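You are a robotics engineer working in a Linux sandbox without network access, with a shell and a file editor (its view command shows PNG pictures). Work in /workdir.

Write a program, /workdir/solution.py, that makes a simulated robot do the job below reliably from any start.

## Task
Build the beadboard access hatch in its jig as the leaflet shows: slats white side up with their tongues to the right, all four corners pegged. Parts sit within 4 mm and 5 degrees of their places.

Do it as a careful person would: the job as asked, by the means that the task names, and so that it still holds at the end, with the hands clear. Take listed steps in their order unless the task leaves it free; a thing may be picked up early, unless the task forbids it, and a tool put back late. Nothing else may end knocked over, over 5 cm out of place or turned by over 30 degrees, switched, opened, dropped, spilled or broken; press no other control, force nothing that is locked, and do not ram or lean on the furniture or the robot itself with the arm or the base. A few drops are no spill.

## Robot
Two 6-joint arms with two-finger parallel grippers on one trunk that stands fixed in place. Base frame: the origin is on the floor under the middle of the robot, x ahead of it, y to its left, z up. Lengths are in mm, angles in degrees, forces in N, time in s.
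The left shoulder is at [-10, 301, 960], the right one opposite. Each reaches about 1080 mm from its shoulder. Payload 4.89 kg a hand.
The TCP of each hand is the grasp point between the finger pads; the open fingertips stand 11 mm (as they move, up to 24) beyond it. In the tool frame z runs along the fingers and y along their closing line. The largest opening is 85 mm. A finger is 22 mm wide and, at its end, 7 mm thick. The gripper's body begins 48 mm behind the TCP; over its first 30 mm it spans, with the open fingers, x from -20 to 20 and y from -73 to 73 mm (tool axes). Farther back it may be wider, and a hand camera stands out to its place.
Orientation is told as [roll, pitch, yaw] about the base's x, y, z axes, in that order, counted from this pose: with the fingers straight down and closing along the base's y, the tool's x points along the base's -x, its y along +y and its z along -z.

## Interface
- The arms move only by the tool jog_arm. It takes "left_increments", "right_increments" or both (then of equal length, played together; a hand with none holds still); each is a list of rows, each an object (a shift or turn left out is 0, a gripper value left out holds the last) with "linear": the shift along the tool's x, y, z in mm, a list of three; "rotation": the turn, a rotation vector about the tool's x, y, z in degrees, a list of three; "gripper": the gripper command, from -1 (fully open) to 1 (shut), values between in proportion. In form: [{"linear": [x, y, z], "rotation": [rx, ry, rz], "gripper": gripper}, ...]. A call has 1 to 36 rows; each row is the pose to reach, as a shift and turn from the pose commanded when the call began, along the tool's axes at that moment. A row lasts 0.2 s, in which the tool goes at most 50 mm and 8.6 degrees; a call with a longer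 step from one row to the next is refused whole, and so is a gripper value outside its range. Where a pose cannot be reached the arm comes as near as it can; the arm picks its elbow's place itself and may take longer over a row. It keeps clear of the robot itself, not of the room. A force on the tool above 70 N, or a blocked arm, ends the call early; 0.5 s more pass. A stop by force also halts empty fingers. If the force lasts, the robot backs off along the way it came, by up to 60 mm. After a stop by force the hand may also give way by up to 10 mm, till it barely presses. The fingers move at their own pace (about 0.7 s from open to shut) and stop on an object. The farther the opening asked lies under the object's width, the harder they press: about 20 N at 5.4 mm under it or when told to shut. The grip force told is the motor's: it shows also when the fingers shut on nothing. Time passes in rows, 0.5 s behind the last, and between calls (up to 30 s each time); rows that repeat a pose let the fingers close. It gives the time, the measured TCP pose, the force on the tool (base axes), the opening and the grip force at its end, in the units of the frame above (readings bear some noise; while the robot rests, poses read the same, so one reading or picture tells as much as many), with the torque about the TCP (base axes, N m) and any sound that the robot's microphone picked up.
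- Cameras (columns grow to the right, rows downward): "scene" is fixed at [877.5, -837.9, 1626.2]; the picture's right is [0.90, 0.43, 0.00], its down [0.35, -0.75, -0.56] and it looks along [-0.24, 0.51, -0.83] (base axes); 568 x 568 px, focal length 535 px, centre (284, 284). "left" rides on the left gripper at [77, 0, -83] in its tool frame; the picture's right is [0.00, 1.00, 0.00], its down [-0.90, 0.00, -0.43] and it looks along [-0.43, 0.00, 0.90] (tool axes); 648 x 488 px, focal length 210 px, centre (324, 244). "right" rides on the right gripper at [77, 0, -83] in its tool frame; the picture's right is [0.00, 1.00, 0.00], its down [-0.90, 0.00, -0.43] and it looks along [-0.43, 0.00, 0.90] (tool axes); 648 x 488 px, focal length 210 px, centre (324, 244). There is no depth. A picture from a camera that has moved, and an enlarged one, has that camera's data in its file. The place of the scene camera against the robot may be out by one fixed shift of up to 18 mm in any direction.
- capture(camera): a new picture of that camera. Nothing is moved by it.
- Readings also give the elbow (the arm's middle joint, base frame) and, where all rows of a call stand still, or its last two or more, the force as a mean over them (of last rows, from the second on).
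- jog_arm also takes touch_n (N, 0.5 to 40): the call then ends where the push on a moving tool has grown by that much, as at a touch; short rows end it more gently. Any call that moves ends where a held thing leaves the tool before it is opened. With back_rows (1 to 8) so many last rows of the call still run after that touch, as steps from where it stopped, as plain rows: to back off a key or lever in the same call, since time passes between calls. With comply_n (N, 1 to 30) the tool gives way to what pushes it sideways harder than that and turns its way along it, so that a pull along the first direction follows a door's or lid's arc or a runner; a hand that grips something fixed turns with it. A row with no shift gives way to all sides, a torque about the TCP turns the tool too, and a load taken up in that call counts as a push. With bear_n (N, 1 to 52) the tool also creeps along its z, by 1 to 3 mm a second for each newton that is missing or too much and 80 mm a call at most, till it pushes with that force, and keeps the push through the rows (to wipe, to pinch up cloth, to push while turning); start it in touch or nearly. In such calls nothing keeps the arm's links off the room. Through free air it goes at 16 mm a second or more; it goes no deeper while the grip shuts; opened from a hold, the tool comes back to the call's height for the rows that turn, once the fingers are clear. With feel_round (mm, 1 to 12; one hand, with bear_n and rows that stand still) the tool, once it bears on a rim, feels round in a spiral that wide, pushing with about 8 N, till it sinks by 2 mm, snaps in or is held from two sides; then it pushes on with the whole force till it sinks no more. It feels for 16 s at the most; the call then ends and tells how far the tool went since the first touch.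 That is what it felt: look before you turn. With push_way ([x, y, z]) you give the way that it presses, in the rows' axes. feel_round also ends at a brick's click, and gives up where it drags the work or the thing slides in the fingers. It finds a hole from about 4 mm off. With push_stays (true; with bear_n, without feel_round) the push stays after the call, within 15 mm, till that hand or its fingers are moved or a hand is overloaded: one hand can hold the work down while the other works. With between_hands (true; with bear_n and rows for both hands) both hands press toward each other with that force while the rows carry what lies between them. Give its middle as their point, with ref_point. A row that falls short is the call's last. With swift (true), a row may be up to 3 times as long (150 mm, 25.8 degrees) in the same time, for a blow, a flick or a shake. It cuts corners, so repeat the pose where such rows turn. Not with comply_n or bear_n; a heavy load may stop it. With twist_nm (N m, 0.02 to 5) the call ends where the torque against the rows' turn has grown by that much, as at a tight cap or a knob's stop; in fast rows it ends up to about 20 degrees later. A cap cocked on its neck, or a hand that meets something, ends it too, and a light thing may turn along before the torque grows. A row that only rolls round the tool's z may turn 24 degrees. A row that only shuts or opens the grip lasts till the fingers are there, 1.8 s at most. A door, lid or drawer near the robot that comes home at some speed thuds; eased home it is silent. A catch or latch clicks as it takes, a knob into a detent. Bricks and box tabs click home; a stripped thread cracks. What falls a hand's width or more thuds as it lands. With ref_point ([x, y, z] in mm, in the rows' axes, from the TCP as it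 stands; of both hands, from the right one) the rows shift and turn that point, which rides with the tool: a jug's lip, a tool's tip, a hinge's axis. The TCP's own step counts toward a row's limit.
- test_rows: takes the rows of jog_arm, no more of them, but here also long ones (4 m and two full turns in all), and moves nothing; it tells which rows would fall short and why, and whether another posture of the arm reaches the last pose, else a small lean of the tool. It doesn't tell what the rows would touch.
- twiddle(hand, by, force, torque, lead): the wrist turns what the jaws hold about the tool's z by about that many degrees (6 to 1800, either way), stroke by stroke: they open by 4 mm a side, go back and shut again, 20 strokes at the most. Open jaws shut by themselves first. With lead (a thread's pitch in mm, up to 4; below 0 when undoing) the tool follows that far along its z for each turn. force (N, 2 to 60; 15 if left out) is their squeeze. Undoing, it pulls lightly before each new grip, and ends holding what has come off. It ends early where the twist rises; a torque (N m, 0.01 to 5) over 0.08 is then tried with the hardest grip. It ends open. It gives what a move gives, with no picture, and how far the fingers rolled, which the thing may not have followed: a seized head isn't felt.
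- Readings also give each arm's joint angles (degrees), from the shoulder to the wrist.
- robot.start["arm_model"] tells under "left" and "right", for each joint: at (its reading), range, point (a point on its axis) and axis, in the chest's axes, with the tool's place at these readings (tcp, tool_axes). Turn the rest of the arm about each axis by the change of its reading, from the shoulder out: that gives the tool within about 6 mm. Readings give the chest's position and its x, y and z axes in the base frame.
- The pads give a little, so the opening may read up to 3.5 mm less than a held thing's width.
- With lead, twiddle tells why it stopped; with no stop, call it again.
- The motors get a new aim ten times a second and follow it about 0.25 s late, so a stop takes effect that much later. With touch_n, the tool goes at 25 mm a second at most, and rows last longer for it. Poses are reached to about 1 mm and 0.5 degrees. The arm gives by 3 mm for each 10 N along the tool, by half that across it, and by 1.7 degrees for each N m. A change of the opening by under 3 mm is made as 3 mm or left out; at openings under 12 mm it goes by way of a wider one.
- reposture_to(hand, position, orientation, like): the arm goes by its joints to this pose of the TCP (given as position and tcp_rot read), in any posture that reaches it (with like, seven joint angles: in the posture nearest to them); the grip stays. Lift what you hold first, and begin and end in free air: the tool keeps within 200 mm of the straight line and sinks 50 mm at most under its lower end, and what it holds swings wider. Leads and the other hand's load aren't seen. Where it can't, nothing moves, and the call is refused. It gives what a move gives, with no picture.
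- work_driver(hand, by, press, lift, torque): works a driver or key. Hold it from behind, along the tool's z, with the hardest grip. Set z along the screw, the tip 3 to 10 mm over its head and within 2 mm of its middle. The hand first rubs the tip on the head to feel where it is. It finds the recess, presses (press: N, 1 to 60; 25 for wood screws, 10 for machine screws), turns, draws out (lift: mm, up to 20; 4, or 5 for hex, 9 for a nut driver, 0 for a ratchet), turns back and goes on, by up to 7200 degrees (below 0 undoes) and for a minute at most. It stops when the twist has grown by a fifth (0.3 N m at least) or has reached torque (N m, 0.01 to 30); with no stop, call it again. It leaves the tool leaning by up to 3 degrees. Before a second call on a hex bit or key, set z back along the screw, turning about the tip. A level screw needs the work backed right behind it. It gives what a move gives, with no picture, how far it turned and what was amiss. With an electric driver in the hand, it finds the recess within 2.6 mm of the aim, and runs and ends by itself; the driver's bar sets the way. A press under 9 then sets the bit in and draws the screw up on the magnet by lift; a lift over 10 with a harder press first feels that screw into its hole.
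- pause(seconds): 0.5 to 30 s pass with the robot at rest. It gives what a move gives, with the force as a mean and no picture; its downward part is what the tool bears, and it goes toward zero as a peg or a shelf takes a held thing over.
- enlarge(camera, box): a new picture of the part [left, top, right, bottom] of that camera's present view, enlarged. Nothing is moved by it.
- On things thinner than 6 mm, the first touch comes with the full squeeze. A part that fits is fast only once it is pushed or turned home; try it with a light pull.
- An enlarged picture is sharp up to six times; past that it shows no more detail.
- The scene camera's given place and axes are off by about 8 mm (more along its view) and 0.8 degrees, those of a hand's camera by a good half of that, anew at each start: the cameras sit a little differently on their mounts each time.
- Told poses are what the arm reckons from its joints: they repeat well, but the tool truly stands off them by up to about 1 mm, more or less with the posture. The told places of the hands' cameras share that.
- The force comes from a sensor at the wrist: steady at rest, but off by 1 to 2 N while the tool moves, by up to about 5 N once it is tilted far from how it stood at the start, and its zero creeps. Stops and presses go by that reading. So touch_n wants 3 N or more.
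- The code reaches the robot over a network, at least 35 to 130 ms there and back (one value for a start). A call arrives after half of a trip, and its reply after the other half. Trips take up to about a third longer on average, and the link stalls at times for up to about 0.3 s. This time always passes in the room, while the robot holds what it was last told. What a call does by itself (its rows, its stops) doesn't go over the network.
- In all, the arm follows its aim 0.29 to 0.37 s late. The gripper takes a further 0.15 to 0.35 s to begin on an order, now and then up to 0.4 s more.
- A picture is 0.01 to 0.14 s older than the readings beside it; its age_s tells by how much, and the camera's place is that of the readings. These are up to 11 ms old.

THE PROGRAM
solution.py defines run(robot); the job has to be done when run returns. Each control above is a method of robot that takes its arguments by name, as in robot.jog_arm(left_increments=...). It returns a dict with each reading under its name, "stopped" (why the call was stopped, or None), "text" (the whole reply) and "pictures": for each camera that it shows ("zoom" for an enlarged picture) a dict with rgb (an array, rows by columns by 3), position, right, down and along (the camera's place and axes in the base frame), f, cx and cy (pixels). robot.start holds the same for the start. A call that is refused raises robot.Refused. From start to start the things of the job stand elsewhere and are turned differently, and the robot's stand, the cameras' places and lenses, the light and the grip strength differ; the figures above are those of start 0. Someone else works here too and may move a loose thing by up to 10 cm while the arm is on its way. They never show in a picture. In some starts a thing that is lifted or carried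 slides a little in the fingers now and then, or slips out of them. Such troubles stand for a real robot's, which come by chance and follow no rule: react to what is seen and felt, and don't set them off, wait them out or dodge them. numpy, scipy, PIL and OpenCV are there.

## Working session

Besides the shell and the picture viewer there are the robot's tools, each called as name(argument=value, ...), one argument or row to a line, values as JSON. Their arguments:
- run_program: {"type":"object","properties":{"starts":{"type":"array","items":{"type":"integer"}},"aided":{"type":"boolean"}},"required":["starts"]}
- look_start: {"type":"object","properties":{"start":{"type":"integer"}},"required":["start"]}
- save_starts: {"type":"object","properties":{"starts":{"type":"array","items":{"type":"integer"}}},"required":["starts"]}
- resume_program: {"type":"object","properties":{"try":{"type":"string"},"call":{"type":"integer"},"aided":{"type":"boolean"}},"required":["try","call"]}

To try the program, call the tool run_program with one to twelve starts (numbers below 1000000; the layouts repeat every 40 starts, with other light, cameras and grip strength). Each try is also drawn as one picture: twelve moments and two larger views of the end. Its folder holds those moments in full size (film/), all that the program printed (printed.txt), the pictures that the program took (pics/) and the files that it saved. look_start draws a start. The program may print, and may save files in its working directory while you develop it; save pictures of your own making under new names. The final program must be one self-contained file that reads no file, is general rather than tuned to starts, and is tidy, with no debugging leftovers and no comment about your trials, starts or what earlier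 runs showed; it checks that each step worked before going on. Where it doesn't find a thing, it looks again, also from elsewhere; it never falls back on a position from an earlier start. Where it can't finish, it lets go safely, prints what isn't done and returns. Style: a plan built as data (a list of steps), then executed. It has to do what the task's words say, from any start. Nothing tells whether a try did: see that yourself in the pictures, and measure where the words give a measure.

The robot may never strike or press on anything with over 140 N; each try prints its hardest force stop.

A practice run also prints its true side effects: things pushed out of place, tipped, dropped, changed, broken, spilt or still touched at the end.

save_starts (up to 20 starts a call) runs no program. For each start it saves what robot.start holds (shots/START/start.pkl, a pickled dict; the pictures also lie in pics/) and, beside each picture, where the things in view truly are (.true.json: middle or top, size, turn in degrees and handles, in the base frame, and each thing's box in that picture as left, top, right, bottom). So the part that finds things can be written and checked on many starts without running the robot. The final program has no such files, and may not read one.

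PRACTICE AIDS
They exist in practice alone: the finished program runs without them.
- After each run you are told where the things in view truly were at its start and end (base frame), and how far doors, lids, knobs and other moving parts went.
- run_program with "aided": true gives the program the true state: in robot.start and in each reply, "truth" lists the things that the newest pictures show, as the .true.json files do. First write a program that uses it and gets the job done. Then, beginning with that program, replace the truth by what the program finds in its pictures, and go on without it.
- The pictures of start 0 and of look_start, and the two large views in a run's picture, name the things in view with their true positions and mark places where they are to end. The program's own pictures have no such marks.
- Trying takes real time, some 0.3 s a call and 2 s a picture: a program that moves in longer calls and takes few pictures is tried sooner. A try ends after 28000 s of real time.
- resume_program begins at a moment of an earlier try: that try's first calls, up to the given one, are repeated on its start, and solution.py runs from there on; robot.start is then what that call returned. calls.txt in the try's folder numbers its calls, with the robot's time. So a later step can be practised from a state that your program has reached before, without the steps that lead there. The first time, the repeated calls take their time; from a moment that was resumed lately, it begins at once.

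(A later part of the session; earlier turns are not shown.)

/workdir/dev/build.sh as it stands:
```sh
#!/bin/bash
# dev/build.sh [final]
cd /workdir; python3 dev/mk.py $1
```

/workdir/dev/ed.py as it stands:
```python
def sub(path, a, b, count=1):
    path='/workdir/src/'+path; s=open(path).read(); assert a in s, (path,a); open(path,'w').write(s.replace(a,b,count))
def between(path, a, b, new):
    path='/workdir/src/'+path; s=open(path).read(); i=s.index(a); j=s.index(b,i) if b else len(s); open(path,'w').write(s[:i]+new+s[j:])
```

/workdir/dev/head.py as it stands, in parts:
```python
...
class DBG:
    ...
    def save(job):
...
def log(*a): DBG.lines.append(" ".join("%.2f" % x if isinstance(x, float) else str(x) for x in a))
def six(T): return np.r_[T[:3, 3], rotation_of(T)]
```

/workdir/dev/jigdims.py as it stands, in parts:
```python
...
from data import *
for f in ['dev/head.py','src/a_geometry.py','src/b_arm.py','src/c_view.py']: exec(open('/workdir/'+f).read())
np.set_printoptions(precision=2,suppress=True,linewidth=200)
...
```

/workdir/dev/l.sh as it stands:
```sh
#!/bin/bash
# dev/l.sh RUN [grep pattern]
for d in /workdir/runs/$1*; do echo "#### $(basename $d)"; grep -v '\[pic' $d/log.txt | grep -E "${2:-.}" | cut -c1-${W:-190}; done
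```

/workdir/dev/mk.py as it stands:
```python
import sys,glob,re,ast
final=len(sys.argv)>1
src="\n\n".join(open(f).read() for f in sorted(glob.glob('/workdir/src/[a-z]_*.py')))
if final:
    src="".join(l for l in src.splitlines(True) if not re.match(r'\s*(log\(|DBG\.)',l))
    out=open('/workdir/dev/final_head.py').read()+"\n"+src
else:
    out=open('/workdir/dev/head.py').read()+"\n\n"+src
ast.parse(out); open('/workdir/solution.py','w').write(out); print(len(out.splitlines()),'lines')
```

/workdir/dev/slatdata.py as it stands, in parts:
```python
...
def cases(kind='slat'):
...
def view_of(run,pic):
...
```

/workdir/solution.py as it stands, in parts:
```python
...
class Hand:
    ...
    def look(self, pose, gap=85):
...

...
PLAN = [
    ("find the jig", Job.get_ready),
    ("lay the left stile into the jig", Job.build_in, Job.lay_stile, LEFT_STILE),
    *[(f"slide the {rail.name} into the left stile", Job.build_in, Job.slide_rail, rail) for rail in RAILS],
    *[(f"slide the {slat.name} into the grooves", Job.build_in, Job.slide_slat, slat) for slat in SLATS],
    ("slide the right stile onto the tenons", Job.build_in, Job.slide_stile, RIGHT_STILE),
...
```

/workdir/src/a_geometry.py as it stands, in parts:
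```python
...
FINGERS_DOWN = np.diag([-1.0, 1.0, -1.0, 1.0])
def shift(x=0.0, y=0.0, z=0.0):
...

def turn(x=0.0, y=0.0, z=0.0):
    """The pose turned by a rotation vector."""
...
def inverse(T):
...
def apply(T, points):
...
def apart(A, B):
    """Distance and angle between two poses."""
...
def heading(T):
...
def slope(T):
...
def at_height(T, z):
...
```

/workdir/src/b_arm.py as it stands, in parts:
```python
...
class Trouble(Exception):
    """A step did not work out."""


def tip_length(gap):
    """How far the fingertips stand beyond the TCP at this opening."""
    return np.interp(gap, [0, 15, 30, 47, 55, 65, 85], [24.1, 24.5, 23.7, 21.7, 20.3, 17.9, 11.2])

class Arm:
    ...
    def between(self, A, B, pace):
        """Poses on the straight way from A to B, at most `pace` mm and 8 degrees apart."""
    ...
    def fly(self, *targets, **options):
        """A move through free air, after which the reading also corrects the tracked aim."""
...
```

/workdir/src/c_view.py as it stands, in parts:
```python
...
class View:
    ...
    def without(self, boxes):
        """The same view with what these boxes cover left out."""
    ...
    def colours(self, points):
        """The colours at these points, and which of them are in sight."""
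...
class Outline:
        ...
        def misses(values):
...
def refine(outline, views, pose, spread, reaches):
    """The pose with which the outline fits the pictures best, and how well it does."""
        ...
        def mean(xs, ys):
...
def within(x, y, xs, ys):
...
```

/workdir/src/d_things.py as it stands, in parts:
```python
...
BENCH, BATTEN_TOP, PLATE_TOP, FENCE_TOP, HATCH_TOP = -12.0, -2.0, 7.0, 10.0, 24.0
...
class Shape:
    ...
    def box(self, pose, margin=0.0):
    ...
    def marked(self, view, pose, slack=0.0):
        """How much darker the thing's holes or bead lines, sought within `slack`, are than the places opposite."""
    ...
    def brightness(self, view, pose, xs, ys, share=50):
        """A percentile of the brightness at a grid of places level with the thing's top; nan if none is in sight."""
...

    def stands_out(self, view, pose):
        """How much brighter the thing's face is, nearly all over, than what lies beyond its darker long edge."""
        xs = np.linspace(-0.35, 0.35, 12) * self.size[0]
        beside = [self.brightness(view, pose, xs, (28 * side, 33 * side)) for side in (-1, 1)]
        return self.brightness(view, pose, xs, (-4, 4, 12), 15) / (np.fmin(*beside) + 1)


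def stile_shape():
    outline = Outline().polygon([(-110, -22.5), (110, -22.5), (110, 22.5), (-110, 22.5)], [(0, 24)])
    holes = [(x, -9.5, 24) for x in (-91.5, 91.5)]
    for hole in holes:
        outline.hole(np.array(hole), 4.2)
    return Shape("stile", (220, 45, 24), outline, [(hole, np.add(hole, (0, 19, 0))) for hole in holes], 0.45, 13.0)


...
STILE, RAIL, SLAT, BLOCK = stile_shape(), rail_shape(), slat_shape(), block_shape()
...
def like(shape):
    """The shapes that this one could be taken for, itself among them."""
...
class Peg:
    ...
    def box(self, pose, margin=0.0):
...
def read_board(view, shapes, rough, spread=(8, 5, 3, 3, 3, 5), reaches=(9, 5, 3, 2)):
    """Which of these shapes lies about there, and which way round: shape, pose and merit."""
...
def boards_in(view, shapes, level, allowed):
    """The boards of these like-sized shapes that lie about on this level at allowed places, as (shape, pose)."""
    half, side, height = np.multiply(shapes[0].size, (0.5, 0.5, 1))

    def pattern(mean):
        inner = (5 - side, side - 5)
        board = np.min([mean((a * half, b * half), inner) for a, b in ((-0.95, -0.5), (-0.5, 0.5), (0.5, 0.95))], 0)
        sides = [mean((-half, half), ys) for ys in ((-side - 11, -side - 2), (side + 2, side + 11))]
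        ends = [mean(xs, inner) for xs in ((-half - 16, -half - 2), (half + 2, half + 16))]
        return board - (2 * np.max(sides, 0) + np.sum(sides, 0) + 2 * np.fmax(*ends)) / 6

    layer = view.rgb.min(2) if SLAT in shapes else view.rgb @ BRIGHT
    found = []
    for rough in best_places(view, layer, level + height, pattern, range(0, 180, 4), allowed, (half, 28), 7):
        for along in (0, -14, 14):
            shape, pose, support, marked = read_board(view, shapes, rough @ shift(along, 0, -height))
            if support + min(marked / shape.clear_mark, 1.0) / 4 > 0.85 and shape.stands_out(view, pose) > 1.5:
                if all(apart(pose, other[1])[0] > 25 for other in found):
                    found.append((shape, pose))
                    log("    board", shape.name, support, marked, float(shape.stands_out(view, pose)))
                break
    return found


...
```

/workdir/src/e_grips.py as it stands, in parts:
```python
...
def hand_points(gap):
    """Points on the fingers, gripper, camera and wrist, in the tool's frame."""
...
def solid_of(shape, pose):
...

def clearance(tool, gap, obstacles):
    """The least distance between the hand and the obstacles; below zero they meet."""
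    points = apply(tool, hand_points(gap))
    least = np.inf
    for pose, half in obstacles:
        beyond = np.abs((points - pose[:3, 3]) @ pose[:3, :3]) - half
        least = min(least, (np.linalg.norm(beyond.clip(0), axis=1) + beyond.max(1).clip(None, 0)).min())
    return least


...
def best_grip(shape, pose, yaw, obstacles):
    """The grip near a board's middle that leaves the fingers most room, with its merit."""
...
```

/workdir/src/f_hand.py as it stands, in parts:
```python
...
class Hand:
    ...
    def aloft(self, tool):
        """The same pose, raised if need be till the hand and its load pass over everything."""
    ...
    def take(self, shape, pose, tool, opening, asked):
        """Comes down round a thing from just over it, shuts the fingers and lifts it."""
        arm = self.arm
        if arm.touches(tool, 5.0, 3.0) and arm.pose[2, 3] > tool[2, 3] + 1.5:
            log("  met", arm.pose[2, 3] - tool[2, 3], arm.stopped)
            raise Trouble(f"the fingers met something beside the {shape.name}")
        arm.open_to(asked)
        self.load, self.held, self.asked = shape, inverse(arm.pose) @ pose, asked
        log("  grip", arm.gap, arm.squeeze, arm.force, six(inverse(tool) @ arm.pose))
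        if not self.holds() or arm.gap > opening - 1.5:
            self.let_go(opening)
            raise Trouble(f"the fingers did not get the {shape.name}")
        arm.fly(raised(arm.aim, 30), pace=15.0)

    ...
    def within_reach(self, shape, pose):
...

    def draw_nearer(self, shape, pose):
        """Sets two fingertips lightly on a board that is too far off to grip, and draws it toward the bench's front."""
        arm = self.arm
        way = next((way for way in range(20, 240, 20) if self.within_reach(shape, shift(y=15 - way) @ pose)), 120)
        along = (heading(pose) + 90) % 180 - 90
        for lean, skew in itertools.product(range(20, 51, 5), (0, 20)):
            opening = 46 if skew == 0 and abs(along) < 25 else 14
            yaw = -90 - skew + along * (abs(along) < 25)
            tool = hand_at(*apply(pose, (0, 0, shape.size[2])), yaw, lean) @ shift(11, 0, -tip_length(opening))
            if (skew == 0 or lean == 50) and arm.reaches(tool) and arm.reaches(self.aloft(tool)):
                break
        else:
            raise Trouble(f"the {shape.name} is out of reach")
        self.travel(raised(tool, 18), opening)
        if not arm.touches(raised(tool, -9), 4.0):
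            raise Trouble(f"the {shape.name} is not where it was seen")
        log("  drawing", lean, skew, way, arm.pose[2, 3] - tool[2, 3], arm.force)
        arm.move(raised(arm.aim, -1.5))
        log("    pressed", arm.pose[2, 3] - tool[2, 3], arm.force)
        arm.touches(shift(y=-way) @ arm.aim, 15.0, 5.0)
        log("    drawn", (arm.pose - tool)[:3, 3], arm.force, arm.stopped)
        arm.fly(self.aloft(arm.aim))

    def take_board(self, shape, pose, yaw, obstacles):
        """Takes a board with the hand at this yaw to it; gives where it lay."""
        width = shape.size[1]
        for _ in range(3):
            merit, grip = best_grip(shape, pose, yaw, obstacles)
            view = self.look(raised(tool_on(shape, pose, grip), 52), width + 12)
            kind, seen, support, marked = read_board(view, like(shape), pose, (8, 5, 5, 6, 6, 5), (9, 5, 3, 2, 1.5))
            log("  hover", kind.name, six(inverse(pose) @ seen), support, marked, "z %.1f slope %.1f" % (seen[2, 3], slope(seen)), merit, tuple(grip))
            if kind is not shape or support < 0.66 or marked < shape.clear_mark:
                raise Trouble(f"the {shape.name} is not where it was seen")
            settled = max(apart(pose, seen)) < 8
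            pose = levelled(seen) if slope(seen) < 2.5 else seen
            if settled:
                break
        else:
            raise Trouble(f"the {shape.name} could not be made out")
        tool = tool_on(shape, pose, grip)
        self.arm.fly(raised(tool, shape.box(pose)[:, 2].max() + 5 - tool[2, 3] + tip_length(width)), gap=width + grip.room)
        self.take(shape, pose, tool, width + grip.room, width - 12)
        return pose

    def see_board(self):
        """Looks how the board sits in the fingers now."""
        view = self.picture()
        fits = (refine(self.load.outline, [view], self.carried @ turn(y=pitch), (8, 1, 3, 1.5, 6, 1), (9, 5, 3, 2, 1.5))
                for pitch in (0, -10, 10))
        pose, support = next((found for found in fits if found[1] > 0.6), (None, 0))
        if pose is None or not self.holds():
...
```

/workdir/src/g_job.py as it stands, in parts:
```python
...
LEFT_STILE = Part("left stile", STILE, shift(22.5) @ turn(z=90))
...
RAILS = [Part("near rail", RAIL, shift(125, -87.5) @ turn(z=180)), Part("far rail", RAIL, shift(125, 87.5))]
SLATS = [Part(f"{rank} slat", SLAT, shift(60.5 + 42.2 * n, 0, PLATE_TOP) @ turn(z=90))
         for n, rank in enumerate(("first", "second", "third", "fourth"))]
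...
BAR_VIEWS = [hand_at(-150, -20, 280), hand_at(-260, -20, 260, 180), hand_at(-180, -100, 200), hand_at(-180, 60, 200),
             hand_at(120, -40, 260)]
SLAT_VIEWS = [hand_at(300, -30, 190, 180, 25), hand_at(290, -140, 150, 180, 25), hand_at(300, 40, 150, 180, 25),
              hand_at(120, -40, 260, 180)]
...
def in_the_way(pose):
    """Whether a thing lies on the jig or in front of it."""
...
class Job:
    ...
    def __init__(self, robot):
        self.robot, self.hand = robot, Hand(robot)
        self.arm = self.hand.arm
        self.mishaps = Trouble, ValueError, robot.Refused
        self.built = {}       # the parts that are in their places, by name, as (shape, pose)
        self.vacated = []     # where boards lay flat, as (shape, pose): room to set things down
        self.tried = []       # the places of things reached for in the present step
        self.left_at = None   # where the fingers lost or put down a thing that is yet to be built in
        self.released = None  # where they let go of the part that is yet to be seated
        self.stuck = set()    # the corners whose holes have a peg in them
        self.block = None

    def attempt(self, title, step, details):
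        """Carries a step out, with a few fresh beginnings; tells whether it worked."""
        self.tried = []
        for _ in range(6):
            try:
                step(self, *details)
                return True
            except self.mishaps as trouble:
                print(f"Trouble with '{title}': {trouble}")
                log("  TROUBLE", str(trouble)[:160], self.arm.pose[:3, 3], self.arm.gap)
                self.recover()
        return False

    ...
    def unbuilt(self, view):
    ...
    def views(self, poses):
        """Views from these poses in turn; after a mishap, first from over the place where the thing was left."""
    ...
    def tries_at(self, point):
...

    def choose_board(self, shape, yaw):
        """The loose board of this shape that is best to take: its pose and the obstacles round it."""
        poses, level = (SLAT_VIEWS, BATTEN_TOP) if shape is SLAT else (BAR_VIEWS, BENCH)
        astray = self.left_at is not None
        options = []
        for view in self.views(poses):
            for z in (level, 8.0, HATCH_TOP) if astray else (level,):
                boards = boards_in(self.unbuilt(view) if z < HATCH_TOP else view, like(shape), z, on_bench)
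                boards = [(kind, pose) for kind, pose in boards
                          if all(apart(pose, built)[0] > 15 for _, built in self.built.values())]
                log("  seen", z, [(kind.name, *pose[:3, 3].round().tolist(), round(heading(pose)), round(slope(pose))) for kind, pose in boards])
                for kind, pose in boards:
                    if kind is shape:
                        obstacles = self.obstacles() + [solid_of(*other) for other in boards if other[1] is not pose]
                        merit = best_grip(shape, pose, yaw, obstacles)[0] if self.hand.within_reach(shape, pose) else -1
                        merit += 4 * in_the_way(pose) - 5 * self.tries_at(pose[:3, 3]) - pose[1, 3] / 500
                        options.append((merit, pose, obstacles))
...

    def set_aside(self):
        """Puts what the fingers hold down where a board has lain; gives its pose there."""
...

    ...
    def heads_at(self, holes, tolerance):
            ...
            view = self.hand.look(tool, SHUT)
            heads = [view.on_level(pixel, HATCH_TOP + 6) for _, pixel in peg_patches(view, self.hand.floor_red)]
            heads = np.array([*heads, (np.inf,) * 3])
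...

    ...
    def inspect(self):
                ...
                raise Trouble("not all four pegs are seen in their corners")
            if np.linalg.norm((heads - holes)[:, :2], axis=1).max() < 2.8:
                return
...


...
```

```bash
cd /workdir/dev && python3 - <<'E'
from ed import *
sub('d_things.py','shape.stands_out(view, pose) > 1.5','shape.stands_out(view, pose) > 1.45')
between('d_things.py','    def stands_out(self','def stile_shape','''    def beside(self, view, pose):
        """The brightness beyond each of the two long edges."""
        xs = np.linspace(-0.35, 0.35, 12) * self.size[0]
        return [self.brightness(view, pose, xs, (28 * side, 33 * side)) for side in (-1, 1)]

    def stands_out(self, view, pose):
        """How many times brighter the face is, nearly all over, than what lies beyond the darker long edge."""
        xs = np.linspace(-0.35, 0.35, 12) * self.size[0]
        return self.brightness(view, pose, xs, (-4, 4, 12), 15) / (np.fmin(*self.beside(view, pose)) + 1)


''')
sub('b_arm.py','''    """A step did not work out."""
''','''    """A step did not work out."""


class Crowded(Trouble):
    """The fingers found no room beside a thing."""
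''')
between('e_grips.py','def clearance(tool','Grip = ','''def distance_to(obstacles, points):
    """The least distance between the obstacles and these points; below zero, one is inside."""
    least = np.inf
    for pose, half in obstacles:
        beyond = np.abs((points - pose[:3, 3]) @ pose[:3, :3]) - half
        least = min(least, (np.linalg.norm(beyond.clip(0), axis=1) + beyond.max(1).clip(None, 0)).min())
    return least


def clearance(tool, gap, obstacles):
    return distance_to(obstacles, apply(tool, hand_points(gap)))


''')
sub('f_hand.py','raise Trouble(f"the fingers met something beside','raise Crowded(f"the fingers met something beside')
between('f_hand.py','    def draw_nearer','        along = ','''    def draw_nearer(self, shape, pose):
        """Draws a board that is too far off to grip toward the bench's front."""
        way = next((way for way in range(20, 240, 20) if self.within_reach(shape, shift(y=15 - way) @ pose)), 120)
        self.draw(shape, pose, (0, -way))

    def draw(self, shape, pose, way):
        """Sets two fingertips lightly on a board and draws it along."""
        arm = self.arm
''')
sub('f_hand.py','shift(y=-way) @ arm.aim','shift(*way) @ arm.aim')
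sub('f_hand.py','''            if kind is not shape or support < 0.66 or marked < shape.clear_mark:
''','''            loose = distance_to(obstacles, apply(seen, [(0, 0, shape.size[2] / 2)])) > -1
            if kind is not shape or support < 0.6 or marked < shape.clear_mark or not loose:
''')
sub('f_hand.py','''        self.take(shape, pose, tool, width + grip.room, width - 12)
        return pose
''','''        try:
            self.take(shape, pose, tool, width + grip.room, width - 12)
        except Crowded:
            near, far = shape.beside(view, pose)
            self.arm.fly(self.aloft(self.arm.aim))
            self.draw(shape, pose, pose[:2, 1] * (24 if far < near else -24))
            raise
        return pose
''')
sub('g_job.py','''        for _ in range(6):
            try:
                step(''','''        for self.setbacks in range(8):
            try:
                step(''')
sub('g_job.py','''        self.tried = []       # the places''','''        self.setbacks = 0     # how often the present step has gone wrong
        self.tried = []       # the places''')
between('g_job.py','    def choose_board','    def set_aside','''    def loose_boards(self, view, shape):
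        """The boards like this shape in a view. After a setback they are also sought on the jig and on the hatch."""
        for level in (BATTEN_TOP if shape is SLAT else BENCH, 8.0, HATCH_TOP)[:3 if self.setbacks else 1]:
            boards = boards_in(self.unbuilt(view) if level < HATCH_TOP else view, like(shape), level, on_bench)
            boards = [(kind, pose) for kind, pose in boards
                      if all(np.linalg.norm((pose - built)[:2, 3]) > 15 for _, built in self.built.values())]
            log("  seen", level, [(kind.name, *pose[:3, 3].round().tolist(), round(heading(pose)), round(slope(pose))) for kind, pose in boards])
            if any(kind is shape for kind, _ in boards):
                return boards
        return []

    def choose_board(self, shape, yaw):
        """The loose board of this shape that is best to take: its pose and the obstacles round it."""
        options = []
        for view in self.views(SLAT_VIEWS if shape is SLAT else BAR_VIEWS):
            boards = self.loose_boards(view, shape)
            for pose in (pose for kind, pose in boards if kind is shape):
                others = [board for board in boards if board[1] is not pose]
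                obstacles = self.obstacles() + [solid_of(*other) for other in others]
                if self.hand.within_reach(shape, pose):
                    merit = best_grip(shape, pose, yaw, obstacles)[0]
                else:
                    merit = -1 - 12 * any(within(*(other - pose)[:2, 3], (-150, 150), (-300, 0)) for _, other in others)
                merit += 4 * in_the_way(pose) - 5 * self.tries_at(pose[:3, 3]) - pose[1, 3] / 500
                options.append((merit, pose, obstacles))
            if any(merit > -3 for merit, _, _ in options):
                break
        if not options:
            raise Trouble(f"no loose {shape.name} was found")
        return max(options, key=lambda option: option[0])[1:]

''')
sub('g_job.py','HATCH_TOP + 6) for','HATCH_TOP + 4) for')
sub('g_job.py','''            if np.linalg.norm((heads - holes)[:, :2], axis=1).max() < 2.8:''','''            misses = (heads - holes)[:, :2]
            if misses[:, 0].mean() < 1.5 and np.linalg.norm(misses, axis=1).max() < 4:''')
E
./build.sh; grep -n "clear_mark" ../src/*.py | cut -c1-170; grep -h "  check" ../runs/015*/log.txt | awk '{print $NF}' | sort -n | head -5
```

```text
1604 lines
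../src/d_things.py:35:    def __init__(self, name, size, outline, marks, clear_mark, grip_height):
../src/d_things.py:37:        self.marks, self.clear_mark = np.array(marks, float), clear_mark
../src/d_things.py:206:            if support + min(marked / shape.clear_mark, 1.0) / 4 > 0.85 and shape.stands_out(view, pose) > 1.45:
../src/f_hand.py:175:            if kind is not shape or support < 0.6 or marked < shape.clear_mark or not loose:
../src/g_job.py:288:            if support > 0.4 and shape.marked(view, pose) > 0.5 * shape.clear_mark:
0.11089766
0.12515754
0.1543166
0.1684438
0.17432487
```

```bash
cd /workdir && cat >> solution.py <<'E'


def _cluster(job):
    view = job.hand.look(SLAT_VIEWS[0])
    pose = max((p for _, p in job.loose_boards(view, SLAT)), key=lambda p: p[1, 3])
    job.hand.draw(SLAT, pose, (0, -115))


PLAN.insert(4, ("cluster", _cluster))
del PLAN[9:]
E
```

```text
(no output)
```

run_program(
  starts=[45,65,41,48],
)

```text
start 45: the program ran to its end; ended at 557 s after 266 calls; force stops 0; side effects: none; picture: runs/016_start45/film.png
truly, at the start (base frame, mm): grooved stile middle [395.0, -75.0, 752.0], turned 44.0 degrees; tenoned rail middle [563.0, 59.0, 752.0], turned -39.0 degrees; grooved stile middle [471.0, -15.0, 752.0], turned 38.0 degrees; tenoned rail middle [643.0, 97.0, 752.0], turned 129.0 degrees; beadboard slat middle [823.0, -461.0, 753.0], turned 33.0 degrees; button peg middle [622.0, -227.0, 757.0], turned 120.0 degrees; beadboard slat middle [931.0, -447.0, 755.0], turned 45.0 degrees; button peg middle [574.0, -213.0, 757.0], turned 168.0 degrees; beadboard slat middle [986.0, -393.0, 755.0], turned 45.0 degrees; button peg middle [646.0, -256.0, 757.0], turned -178.0 degrees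; beadboard slat middle [1046.0, -334.0, 755.0], turned 42.0 degrees; button peg middle [688.0, -403.0, 757.0], turned 122.0 degrees; leaflet middle [865.0, 140.0, 873.0], turned -51.0 degrees
truly, at the end (base frame, mm): grooved stile middle [684.0, -90.0, 764.0], turned -45.0 degrees; tenoned rail middle [695.0, -224.0, 764.0], turned -45.0 degrees; grooved stile middle [471.0, -15.0, 752.0], turned 38.0 degrees; tenoned rail middle [819.0, -100.0, 764.0], turned 135.0 degrees; beadboard slat middle [711.0, -116.0, 764.0], turned -45.0 degrees; button peg middle [622.0, -227.0, 757.0], turned 120.0 degrees; beadboard slat middle [741.0, -146.0, 764.0], turned -45.0 degrees; button peg middle [574.0, -213.0, 757.0], turned 168.0 degrees; beadboard slat middle [771.0, -176.0, 764.0], turned -45.0 degrees; button peg middle [646.0, -256.0, 757.0], turned -178.0 degrees; beadboard slat middle [801.0, -206.0, 764.0], turned -45.0 degrees; button peg middle [688.0, -403.0, 757.0], turned 122.0 degrees; leaflet middle [865.0, 140.0, 873.0], turned -51.0 degrees; finished sample shelf middle [1209.0, -261.0, 792.0], turned 135.0 degrees
Trouble with 'slide the first slat into the grooves': the fingers met something beside the slat
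Trouble with 'slide the second slat into the grooves': the fingers met something beside the slat
Trouble with 'slide the second slat into the grooves': the hand was stopped on its way: stopped in row 4 (right hand): the held thing left the tool; the commanded pose is now the measured one
Trouble with 'slide the third slat into the grooves': the fingers met something beside the slat
Trouble with 'slide the third slat into the grooves': the hand was stopped on its way: stopped in row 18 (right hand): the held thing left the tool; the commanded pose is now the measured one

start 65: the program ran to its end; ended at 559 s after 247 calls; force stops 0; side effects: none; picture: runs/016_start65/film.png
truly, at the start (base frame, mm): grooved stile middle [480.0, 2.0, 752.0], turned -146.0 degrees; tenoned rail middle [604.0, 115.0, 752.0], turned -50.0 degrees; grooved stile middle [539.0, 75.0, 752.0], turned 43.0 degrees; tenoned rail middle [650.0, 179.0, 752.0], turned -41.0 degrees; beadboard slat middle [913.0, -393.0, 755.0], turned 46.0 degrees; button peg middle [697.0, -160.0, 757.0], turned 180.0 degrees; beadboard slat middle [967.0, -341.0, 755.0], turned 45.0 degrees; button peg middle [564.0, -135.0, 757.0], turned 63.0 degrees; beadboard slat middle [1021.0, -287.0, 755.0], turned 45.0 degrees; button peg middle [669.0, -217.0, 757.0], turned -55.0 degrees; beadboard slat middle [1076.0, -233.0, 755.0], turned 45.0 degrees; button peg middle [792.0, -256.0, 757.0], turned 41.0 degrees
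truly, at the end (base frame, mm): grooved stile middle [719.0, 16.0, 764.0], turned -45.0 degrees; tenoned rail middle [731.0, -118.0, 764.0], turned -45.0 degrees; grooved stile middle [539.0, 75.0, 752.0], turned 43.0 degrees; tenoned rail middle [854.0, 6.0, 764.0], turned 135.0 degrees; beadboard slat middle [746.0, -11.0, 764.0], turned -45.0 degrees; button peg middle [697.0, -160.0, 757.0], turned 180.0 degrees; beadboard slat middle [776.0, -41.0, 764.0], turned -45.0 degrees; button peg middle [564.0, -135.0, 757.0], turned 63.0 degrees; beadboard slat middle [807.0, -70.0, 764.0], turned -45.0 degrees; button peg middle [669.0, -217.0, 757.0], turned -55.0 degrees; beadboard slat middle [837.0, -100.0, 764.0], turned -45.0 degrees; button peg middle [792.0, -256.0, 757.0], turned 41.0 degrees; leaflet middle [938.0, 163.0, 873.0], turned -37.0 degrees; finished sample shelf middle [1245.0, -156.0, 792.0], turned 135.0 degrees
Trouble with 'slide the first slat into the grooves': the fingers met something beside the slat
Trouble with 'slide the second slat into the grooves': the slat is not where it was seen
Trouble with 'slide the second slat into the grooves': the fingers met something beside the slat

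start 41: the program ran to its end; ended at 597 s after 284 calls; force stops 0; side effects: none; picture: runs/016_start41/film.png
truly, at the start (base frame, mm): grooved stile middle [413.0, -89.0, 752.0], turned 41.0 degrees; tenoned rail middle [496.0, 63.0, 752.0], turned -36.0 degrees; grooved stile middle [453.0, -13.0, 752.0], turned 45.0 degrees; tenoned rail middle [569.0, 130.0, 752.0], turned 125.0 degrees; beadboard slat middle [877.0, -502.0, 755.0], turned 45.0 degrees; button peg middle [595.0, -293.0, 757.0], turned -94.0 degrees; beadboard slat middle [931.0, -447.0, 755.0], turned 45.0 degrees; button peg middle [645.0, -246.0, 757.0], turned -109.0 degrees; beadboard slat middle [986.0, -393.0, 755.0], turned 45.0 degrees; button peg middle [637.0, -333.0, 757.0], turned -9.0 degrees; beadboard slat middle [1063.0, -314.0, 755.0], turned 46.0 degrees; button peg middle [755.0, -387.0, 757.0], turned 144.0 degrees; leaflet middle [844.0, 113.0, 873.0], turned -41.0 degrees
truly, at the end (base frame, mm): grooved stile middle [684.0, -90.0, 764.0], turned -45.0 degrees; tenoned rail middle [694.0, -224.0, 764.0], turned -45.0 degrees; grooved stile middle [453.0, -13.0, 752.0], turned 45.0 degrees; tenoned rail middle [819.0, -100.0, 764.0], turned 135.0 degrees; beadboard slat middle [710.0, -117.0, 764.0], turned -45.0 degrees; button peg middle [595.0, -293.0, 757.0], turned -94.0 degrees; beadboard slat middle [740.0, -147.0, 764.0], turned -45.0 degrees; button peg middle [645.0, -246.0, 757.0], turned -109.0 degrees; beadboard slat middle [770.0, -177.0, 764.0], turned -45.0 degrees; button peg middle [637.0, -333.0, 757.0], turned -9.0 degrees; beadboard slat middle [956.0, -422.0, 755.0], turned 49.0 degrees; button peg middle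 [755.0, -387.0, 757.0], turned 144.0 degrees; leaflet middle [844.0, 113.0, 873.0], turned -41.0 degrees
Trouble with 'slide the second slat into the grooves': the fingers met something beside the slat
Trouble with 'slide the third slat into the grooves': the fingers met something beside the slat
Trouble with 'slide the fourth slat into the grooves': the slat is not where it was seen
Trouble with 'slide the fourth slat into the grooves': the slat is not where it was seen
Trouble with 'slide the fourth slat into the grooves': the slat is not where it was seen
Trouble with 'slide the fourth slat into the grooves': the slat is not where it was seen
Trouble with 'slide the fourth slat into the grooves': the slat is not where it was seen
Trouble with 'slide the fourth slat into the grooves': the slat is not where it was seen
Trouble with 'slide the fourth slat into the grooves': the slat is not where it was seen
Trouble with 'slide the fourth slat into the grooves': the slat is not where it was seen
Not done: slide the fourth slat into the grooves

start 48: the program ran to its end; ended at 650 s after 283 calls; force stops 0; side effects: none; picture: runs/016_start48/film.png
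truly, at the start (base frame, mm): grooved stile middle [367.0, -41.0, 752.0], turned -129.0 degrees; tenoned rail middle [551.0, 60.0, 752.0], turned 136.0 degrees; grooved stile middle [476.0, -22.0, 752.0], turned 51.0 degrees; tenoned rail middle [620.0, 130.0, 752.0], turned -44.0 degrees; beadboard slat middle [877.0, -502.0, 755.0], turned 45.0 degrees; button peg middle [601.0, -293.0, 757.0], turned -143.0 degrees; beadboard slat middle [931.0, -447.0, 755.0], turned 45.0 degrees; button peg middle [651.0, -338.0, 757.0], turned 95.0 degrees; beadboard slat middle [986.0, -393.0, 755.0], turned 45.0 degrees; button peg middle [773.0, -385.0, 757.0], turned -5.0 degrees; beadboard slat middle [1040.0, -338.0, 755.0], turned 45.0 degrees; button peg middle [704.0, -327.0, 757.0], turned -78.0 degrees; leaflet middle [893.0, 81.0, 873.0], turned -45.0 degrees
truly, at the end (base frame, mm): grooved stile middle [684.0, -90.0, 764.0], turned -45.0 degrees; tenoned rail middle [695.0, -224.0, 764.0], turned -45.0 degrees; grooved stile middle [476.0, -22.0, 752.0], turned 51.0 degrees; tenoned rail middle [818.0, -100.0, 764.0], turned 135.0 degrees; beadboard slat middle [711.0, -116.0, 764.0], turned -45.0 degrees; button peg middle [601.0, -293.0, 757.0], turned -143.0 degrees; beadboard slat middle [741.0, -146.0, 764.0], turned -45.0 degrees; button peg middle [651.0, -338.0, 757.0], turned 95.0 degrees; beadboard slat middle [801.0, -206.0, 764.0], turned -45.0 degrees; button peg middle [773.0, -385.0, 757.0], turned -5.0 degrees; beadboard slat middle [771.0, -176.0, 764.0], turned -45.0 degrees; button peg middle [704.0, -327.0, 757.0], turned -78.0 degrees; leaflet middle [893.0, 81.0, 873.0], turned -45.0 degrees; finished sample shelf middle [1209.0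, -261.0, 792.0], turned 135.0 degrees
Trouble with 'slide the first slat into the grooves': the fingers met something beside the slat
Trouble with 'slide the second slat into the grooves': the fingers met something beside the slat
Trouble with 'slide the second slat into the grooves': the fingers met something beside the slat
Trouble with 'slide the third slat into the grooves': the fingers met something beside the slat
Trouble with 'slide the third slat into the grooves': the hand was stopped on its way: stopped in row 4 (right hand): the held thing left the tool; the commanded pose is now the measured one
```

```bash
cd /workdir && awk '/== slide the fourth slat/{f=1} f' runs/016_start41/log.txt | cut -c1-170 | head -24; W=160 dev/l.sh 016 "hover slat" | awk '{print $(NF-9), $(NF-8)}' | sort -k2 -n | head -30 | tr '\n' ';'; W=150 dev/l.sh 016 "TROUBLE the hand" ; cd dev;  python3 - <<'E'
from slatdata import *
C=[c for c in cases() if c[0]=='016_start41' and c[2]=='hover']
ims=[]
for c in (C[0],C[-8],C[-7],C[-1]):
    v=view_of(c[0],c[1])
    k,p,s,m=read_board(v,[SLAT],at_height(shift(*v.tool[:3,3]),-2)@turn(z=heading(v.tool@FINGERS_DOWN)),(8,5,5,6,6,5),(9,5,3,2,1.5))
    ys=np.arange(-24,0,1.); pts=np.array([[(x,y,10) for x in range(-60,61,4)] for y in ys],float)
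    print(c[1],s,m,v.colours(apply(p,pts))[0].mean((1,2)).round().astype(int))
    ims.append(draw(v,[(SLAT.outline,p)],3)[300:1050,720:1220])
save(ims,4)
E
```

```text
== slide the fourth slat into the grooves
   [pic 43]
    board slat 1.00 0.1567753 3.15
  seen -2.00 [('slat', 448.0, -5.0, -0.0, -178, 1)]
  drawing 20 0 (0, -40) -2.40 [-1.13  1.56  0.1 ]
    pressed -2.40 [-1.69  1.14  3.3 ]
    drawn [ -0.04 -39.63  -2.5 ] [-1.19  3.04  2.7 ] None
   [pic 44]
    board slat 1.00 0.16493833 3.24
  seen -2.00 [('slat', 448.0, -43.0, -0.0, -176, 1)]
   [pic 45]
  hover slat [-0.83  0.32 -0.93  1.01  1.47  0.19] 1.00 0.03441298 z -1.0 slope 1.6 3.90 (0, 0, 9)
  TROUBLE the slat is not where it was seen [448.84 -44.17  74.6 ] 59.20
   [pic 46]
    board slat 1.00 0.17687052 3.24
  seen -2.00 [('slat', 448.0, -43.0, -0.0, -176, 1)]
   [pic 47]
  hover slat [-1.18  0.29 -0.7  -0.02  1.26  0.1 ] 0.98 0.020243943 z -0.9 slope 0.6 3.90 (0, 0, 9)
  TROUBLE the slat is not where it was seen [448.77 -43.4   74.6 ] 59.20
   [pic 48]
    board slat 1.00 0.18673712 3.39
  seen -2.00 [('slat', 449.0, -43.0, -0.0, -176, 1)]
   [pic 49]
    board slat 0.87 0.16735101 2.80
#### 016_start41
#### 016_start45
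  TROUBLE the hand was stopped on its way: stopped in row 4 (right hand): the held thing left the tool; the commanded pose is now the measured one [ 4
  TROUBLE the hand was stopped on its way: stopped in row 18 (right hand): the held thing left the tool; the commanded pose is now the measured one [2
#### 016_start48
  TROUBLE the hand was stopped on its way: stopped in row 4 (right hand): the held thing left the tool; the commanded pose is now the measured one [35
#### 016_start65
22 1.0 0.242145 [ 80 132 169 174 171 174 208 235 203 179 203 238 253 252 219 209 247 253 252 252 252 252 253 253]
45 1.0 0.0345605 [124 181 228 234 233 235 251 254 249 242 253 254 254 255 253 252 254 254 254 254 254 254 254 254]
47 0.9821428571428571 0.020308256 [128 191 238 242 240 244 254 254 251 248 254 254 254 254 253 252 254 254 254 254 254 254 254 254]
77 0.8214285714285714 0.05375749 [ 87 164 222 228 225 224 226 229 232 234 234 229 224 222 224 226 228 230 235 238 239 237 233 231]awk: cmd. line:1: (FILENAME=- FNR=1) fatal: attempt to access field -7
```

View /tmp/m.png

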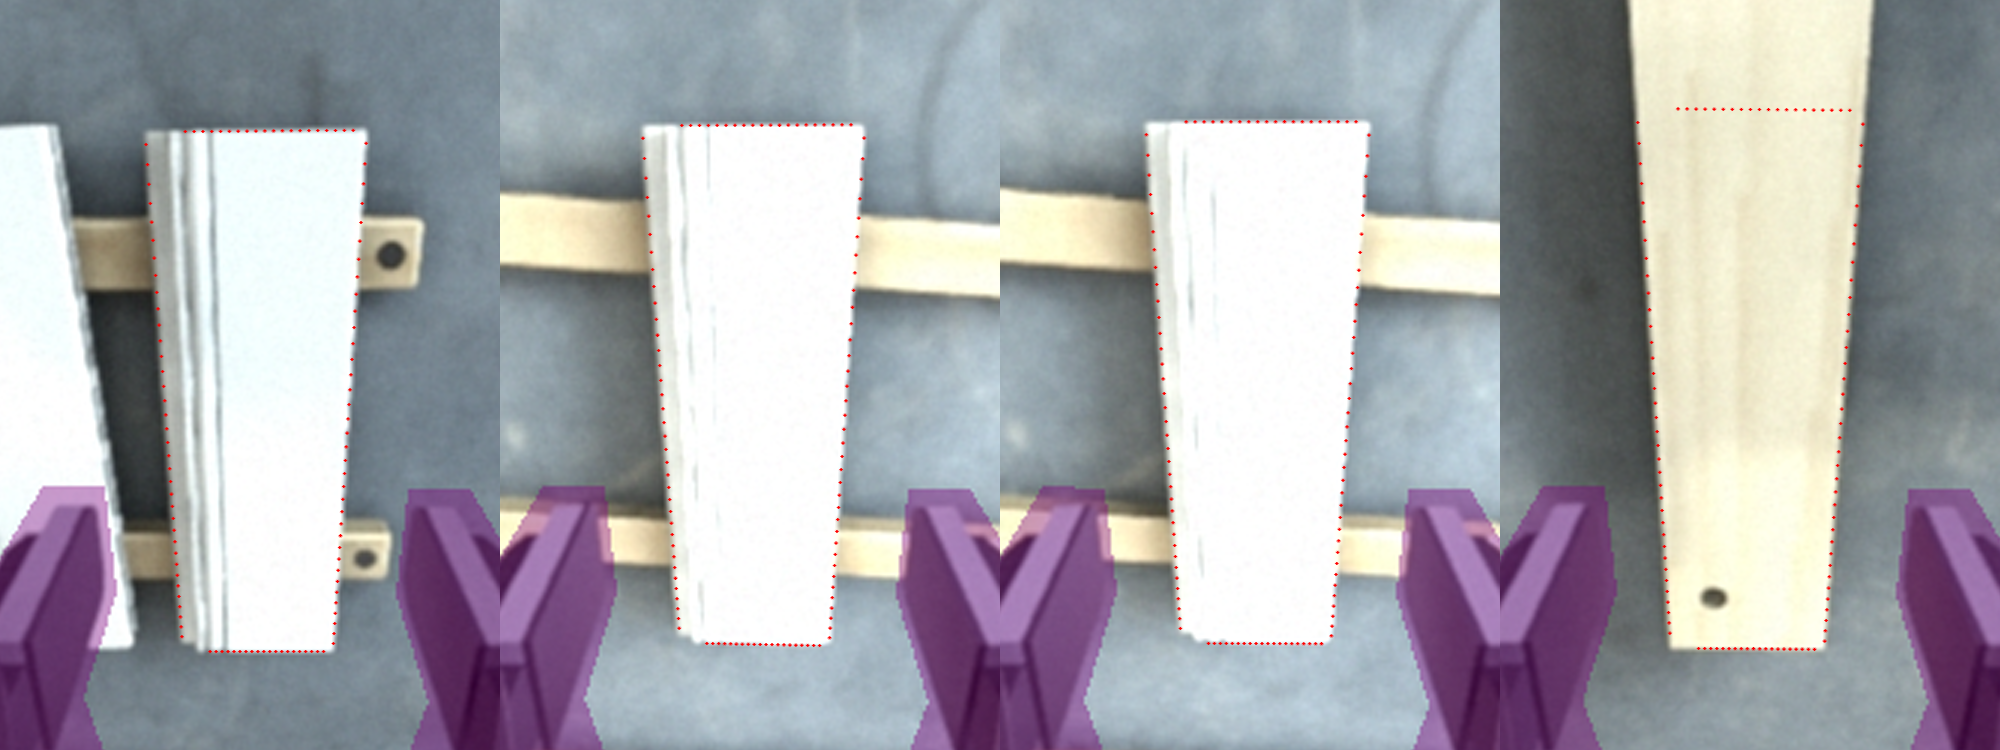

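```bash
cd /workdir/dev && python3 - <<'E'
from ed import *
between('d_things.py','    def stands_out(self','def stile_shape','''    def shows(self, view, pose, support):
        """Whether a fit is to be believed: the face has to stand out, and the fainter the marks, the more of the outline."""
        half = self.size[0] / 2
        face = self.brightness(view, pose, np.linspace(-0.7, 0.7, 12) * half, (-4, 4, 12), 15)
        ends = [self.brightness(view, pose, (end * (half + 7), end * (half + 12)), range(-15, 16, 6)) for end in (-1, 1)]
        marks = min(self.marked(view, pose, 2.0) / self.clear_mark, 1.0)
        log("    shows", self.name, support, float(marks), float(face / np.fmin(*self.beside(view, pose))), float(face / np.fmax(*ends)))
        return (support + marks / 4 > 0.85 and face > 1.45 * np.fmin(*self.beside(view, pose))
                and (marks == 1 or face > 1.15 * np.fmax(*ends)))


''')
between('d_things.py','def read_board','def boards_in','''def read_board(view, shapes, rough, spread=(8, 5, 3, 3, 3, 5), reaches=(9, 5, 3, 2)):
    """Which of these shapes lies about there, and which way round: shape and pose, or None."""
    found = []
    for shape, yaw in itertools.product(shapes, (0, 180)):
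        pose, support = refine(shape.outline, [view], rough @ turn(z=yaw), spread, reaches)
        merit = support + shape.marked(view, pose, 2.0) / shape.clear_mark - yaw / 2000
        found.append((merit, shape, pose, support))
    _, shape, pose, support = max(found, key=lambda f: f[0])
    return (shape, pose) if shape.shows(view, pose, support) else None


''')
between('d_things.py','        for along in (0, -14, 14):','def redness','''        readings = (read_board(view, shapes, rough @ shift(along, 0, -height)) for along in (0, -14, 14))
        board = next(filter(None, readings), None)
        if board and all(apart(board[1], other)[0] > 25 for _, other in found):
            found.append(board)
    return found


''')
between('f_hand.py','            kind, seen, support, marked = read_board','                raise Trouble(f"the {shape.name} is not where it was seen")\n            settled','''            kind, seen = read_board(view, like(shape), pose, (8, 5, 5, 6, 6, 5), (9, 5, 3, 2, 1.5)) or (None, pose)
            log("  hover", kind and kind.name, six(inverse(pose) @ seen), "z %.1f slope %.1f" % (seen[2, 3], slope(seen)), merit, tuple(grip), six(pose))
            if kind is not shape or distance_to(obstacles, apply(seen, [(0, 0, shape.size[2] / 2)])) < -1:
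''')
E
cat > t_hover.py <<'E'
from slatdata import *
import sys
for kind in ('slat','bar'):
  C=[c for c in cases(kind) if c[2]=='hover' and c[0][:3] in('014','015','016')]
  C=C[len(C)//2:] if int(sys.argv[1]) else C[:len(C)//2]
  for run,pic,_,step,l in C:
    v=view_of(run,pic); shape=SLAT if kind=='slat' else RAIL if 'rail' in step else STILE
    z=float(l.split(' z ')[1].split()[0]); yaw,al,room=eval(l[l.rindex('('):])
    rough=shift(*v.tool[:2,3],z)@turn(z=heading(v.tool@FINGERS_DOWN)-yaw)@shift(-al)
    DBG.lines.clear()
    r=read_board(v,like(shape),rough,(8,5,5,6,6,5),(9,5,3,2,1.5))
    print(run,pic,'OK' if r and r[0] is shape and apart(rough,r[1])[1]<90 else 'FLIP' if r else 'NONE',DBG.lines[-1][10:], '|',l[l.index(']')+1:][:22])
E
(python3 t_hover.py 0 > /tmp/a0 & python3 t_hover.py 1 > /tmp/a1; wait); cat /tmp/a0 /tmp/a1 > /tmp/a; wc -l /tmp/a; grep -v OK /tmp/a; echo; grep OK /tmp/a | sort -k7 -n | head -5;  grep OK /tmp/a | sort -k6 -n | head -12
```

```text
206 /tmp/a
015_start101 12 NONE stile 0.41 0.19 1.23 0.49 |  0.41 0.085000575 z -1
016_start41 52 NONE slat 0.59 0.34 2.64 1.00 |  0.59 0.03345257 z -0.
016_start41 57 NONE slat 0.82 0.58 2.92 0.98 |  0.82 0.058085263 z -1
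016_start41 62 NONE slat 0.82 0.30 2.82 0.99 |  0.82 0.02957648 z -1.
016_start41 67 NONE slat 0.82 0.55 3.00 0.96 |  0.82 0.05492395 z -1.
016_start41 72 NONE slat 0.82 0.60 2.85 0.98 |  0.82 0.060019672 z -1
016_start41 77 NONE slat 0.82 0.54 2.87 0.98 |  0.82 0.05396086 z -1.

015_start65 16 OK rail 0.98 1.00 1.46 1.11 |  0.98 0.8351408 z -12.
016_start65 16 OK rail 0.98 1.00 1.50 1.13 |  0.98 0.8775243 z -12.
015_start101 19 OK rail 0.98 1.00 1.54 1.10 |  0.98 0.8668196 z -12.
015_start90 16 OK rail 0.99 1.00 1.60 1.29 |  0.99 0.88251054 z -12
015_start97 17 OK rail 0.98 1.00 1.63 1.21 |  0.98 0.8508252 z -12.
016_start41 47 OK slat 0.98 0.20 2.23 1.29 |  0.98 0.020243943 z -0
016_start41 45 OK slat 1.00 0.34 2.32 1.33 |  1.00 0.03441298 z -1.
015_start41 49 OK slat 1.00 0.47 2.37 1.35 |  1.00 0.04674071 z -1.
015_start41 45 OK slat 1.00 0.75 2.43 1.44 |  1.00 0.0748086 z -1.2
015_start41 61 OK slat 1.00 0.81 2.47 1.40 |  1.00 0.081512034 z -1
015_start41 56 OK slat 0.97 0.82 2.48 1.41 |  0.97 0.08152592 z -1.
015_start41 51 OK slat 1.00 0.92 2.52 1.43 |  1.00 0.09209603 z -1.
016_start65 30 OK slat 0.69 0.97 1.70 1.41 |  0.69 0.09231597 z -1.
014_start42 11 OK rail 0.96 1.00 2.52 1.55 |  0.96 0.8384351 z -12.
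014_start42 16 OK rail 0.96 1.00 1.89 1.37 |  0.96 0.74032795 z -12
014_start42 21 OK slat 0.99 1.00 2.34 1.81 |  0.99 0.23108572 z -4.
014_start42 27 OK slat 1.00 1.00 1.92 1.77 |  1.00 0.23685026 z -1.
```

```bash
cd /workdir/dev && python3 - <<'E'
from ed import *
between('d_things.py','        """Whether a fit is to be believed','        half = ','''        """Whether a fit is to be believed. Where part of the outline is missing, marks and a bright face make up for it."""
''')
between('d_things.py','        return (support + marks / 4 > 0.85','def stile_shape','''        stands_out = face > 1.45 * np.fmin(*self.beside(view, pose)) and (marks == 1 or face > 1.15 * np.fmax(*ends))
        return support > 0.9 or support + marks / 4 > 0.85 and stands_out


''')
E
cat > t_surv.py <<'E'
from slatdata import *
import sys
for kind in ('slat','bar'):
  C=[c for c in cases(kind) if c[2]=='survey' and c[0][:3] in('015','016')]
  C=C[len(C)//2:] if int(sys.argv[1]) else C[:len(C)//2]
  for run,pic,_,step,l in C:
    v=view_of(run,pic); z=float(l.split()[1]); old=eval(l[l.index('['):])
    if z>0: continue
    n=3 if kind=='slat' or 'right' in step else 0 if 'lay' in step else 1 if 'near' in step else 2
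    built=[(p.shape,p.pose) for p in [LEFT_STILE,*RAILS][:n]]
    if kind=='slat': built+=[(SLAT,p.pose) for p in SLATS[:[k for k,w in enumerate(('first','second','third','fourth')) if w in step][0]]]
    new=boards_in(v.without(s.box(p,1.0) for s,p in built),[SLAT] if kind=='slat' else [STILE,RAIL],z,on_bench)
    new=[(k.name,*p[:2,3].round().tolist(),round(heading(p))) for k,p in new]
    m=lambda a,b: a[0]==b[0] and np.hypot(a[1]-b[1],a[2]-b[2])<5 and abs((a[3]-b[3]+180)%360-180)<10
    old=[(a[0],a[1],a[2],a[4]) for a in old]
    plus=[a for a in new if not any(m(a,b) for b in old)]; minus=[a for a in old if not any(m(a,b) for b in new)]
    print(run,pic,*(('DIFF +',plus,'-',minus) if plus or minus else ()))
E
(python3 t_surv.py 0 > /tmp/a0 & python3 t_surv.py 1 > /tmp/a1; wait); cat /tmp/a0 /tmp/a1 > /tmp/a; wc -l /tmp/a; grep DIFF /tmp/a
```

```text
224 /tmp/a
015_start101 36 DIFF + [('slat', 449.0, -0.0, 180)] - []
015_start101 37 DIFF + [('slat', 453.0, -25.0, -171)] - []
015_start41 24 DIFF + [('slat', 449.0, -4.0, 0), ('slat', 449.0, -79.0, -180)] - []
015_start45 27 DIFF + [('slat', 449.0, -78.0, -180)] - []
015_start45 28 DIFF + [('slat', 450.0, -41.0, 180)] - []
015_start45 30 DIFF + [('slat', 449.0, -40.0, -180)] - []
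015_start45 32 DIFF + [('slat', 450.0, -40.0, 180)] - []
015_start45 33 DIFF + [('slat', 447.0, -40.0, -159)] - []
015_start45 35 DIFF + [('slat', 446.0, -40.0, -159)] - []
015_start65 27 DIFF + [('slat', 449.0, -1.0, -180)] - []
015_start65 33 DIFF + [('slat', 449.0, -1.0, 180)] - []
015_start65 34 DIFF + [] - [('slat', 447.0, 36.0, -90)]
015_start65 37 DIFF + [] - [('slat', 445.0, 37.0, -89)]
015_start65 38 DIFF + [] - [('slat', 446.0, 27.0, -90)]
016_start41 27 DIFF + [('slat', 452.0, -58.0, 2)] - []
016_start41 51 DIFF + [] - [('slat', -144.0, -110.0, 180), ('slat', -239.0, -109.0, 180)]
016_start41 56 DIFF + [] - [('slat', -155.0, -110.0, 180), ('slat', -240.0, -110.0, 180)]
016_start41 61 DIFF + [] - [('slat', -154.0, -110.0, -180), ('slat', -239.0, -109.0, 180)]
016_start41 66 DIFF + [] - [('slat', -156.0, -110.0, 180), ('slat', -240.0, -109.0, 180)]
016_start41 71 DIFF + [] - [('slat', -155.0, -110.0, 180), ('slat', -241.0, -109.0, -180)]
016_start41 76 DIFF + [] - [('slat', -154.0, -109.0, -180), ('slat', -240.0, -109.0, 180)]
016_start41 20 DIFF + [] - [('slat', 450.0, -2.0, -180), ('slat', 450.0, -79.0, 180), ('slat', 449.0, 108.0, -179), ('slat', 450.0, -155.0, 180)]
016_start45 20 DIFF + [] - [('slat', 449.0, -0.0, 180), ('slat', 449.0, -77.0, 180), ('slat', 450.0, 83.0, 178), ('slat', 384.0, -162.0, 167)]
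016_start48 20 DIFF + [] - [('slat', 449.0, -2.0, -180), ('slat', 449.0, -78.0, 180), ('slat', 449.0, 75.0, -180), ('slat', 449.0, -155.0, 180)]
016_start65 20 DIFF + [] - [('slat', 449.0, -77.0, -180), ('slat', 449.0, -1.0, 180), ('slat', 450.0, 75.0, -179), ('slat', 447.0, -151.0, -179)]
```

```bash
cd /workdir/dev && sed -i 's| - yaw / 2000| - yaw / 4000|' ../src/d_things.py && ./build.sh
```

```text
1606 lines
```

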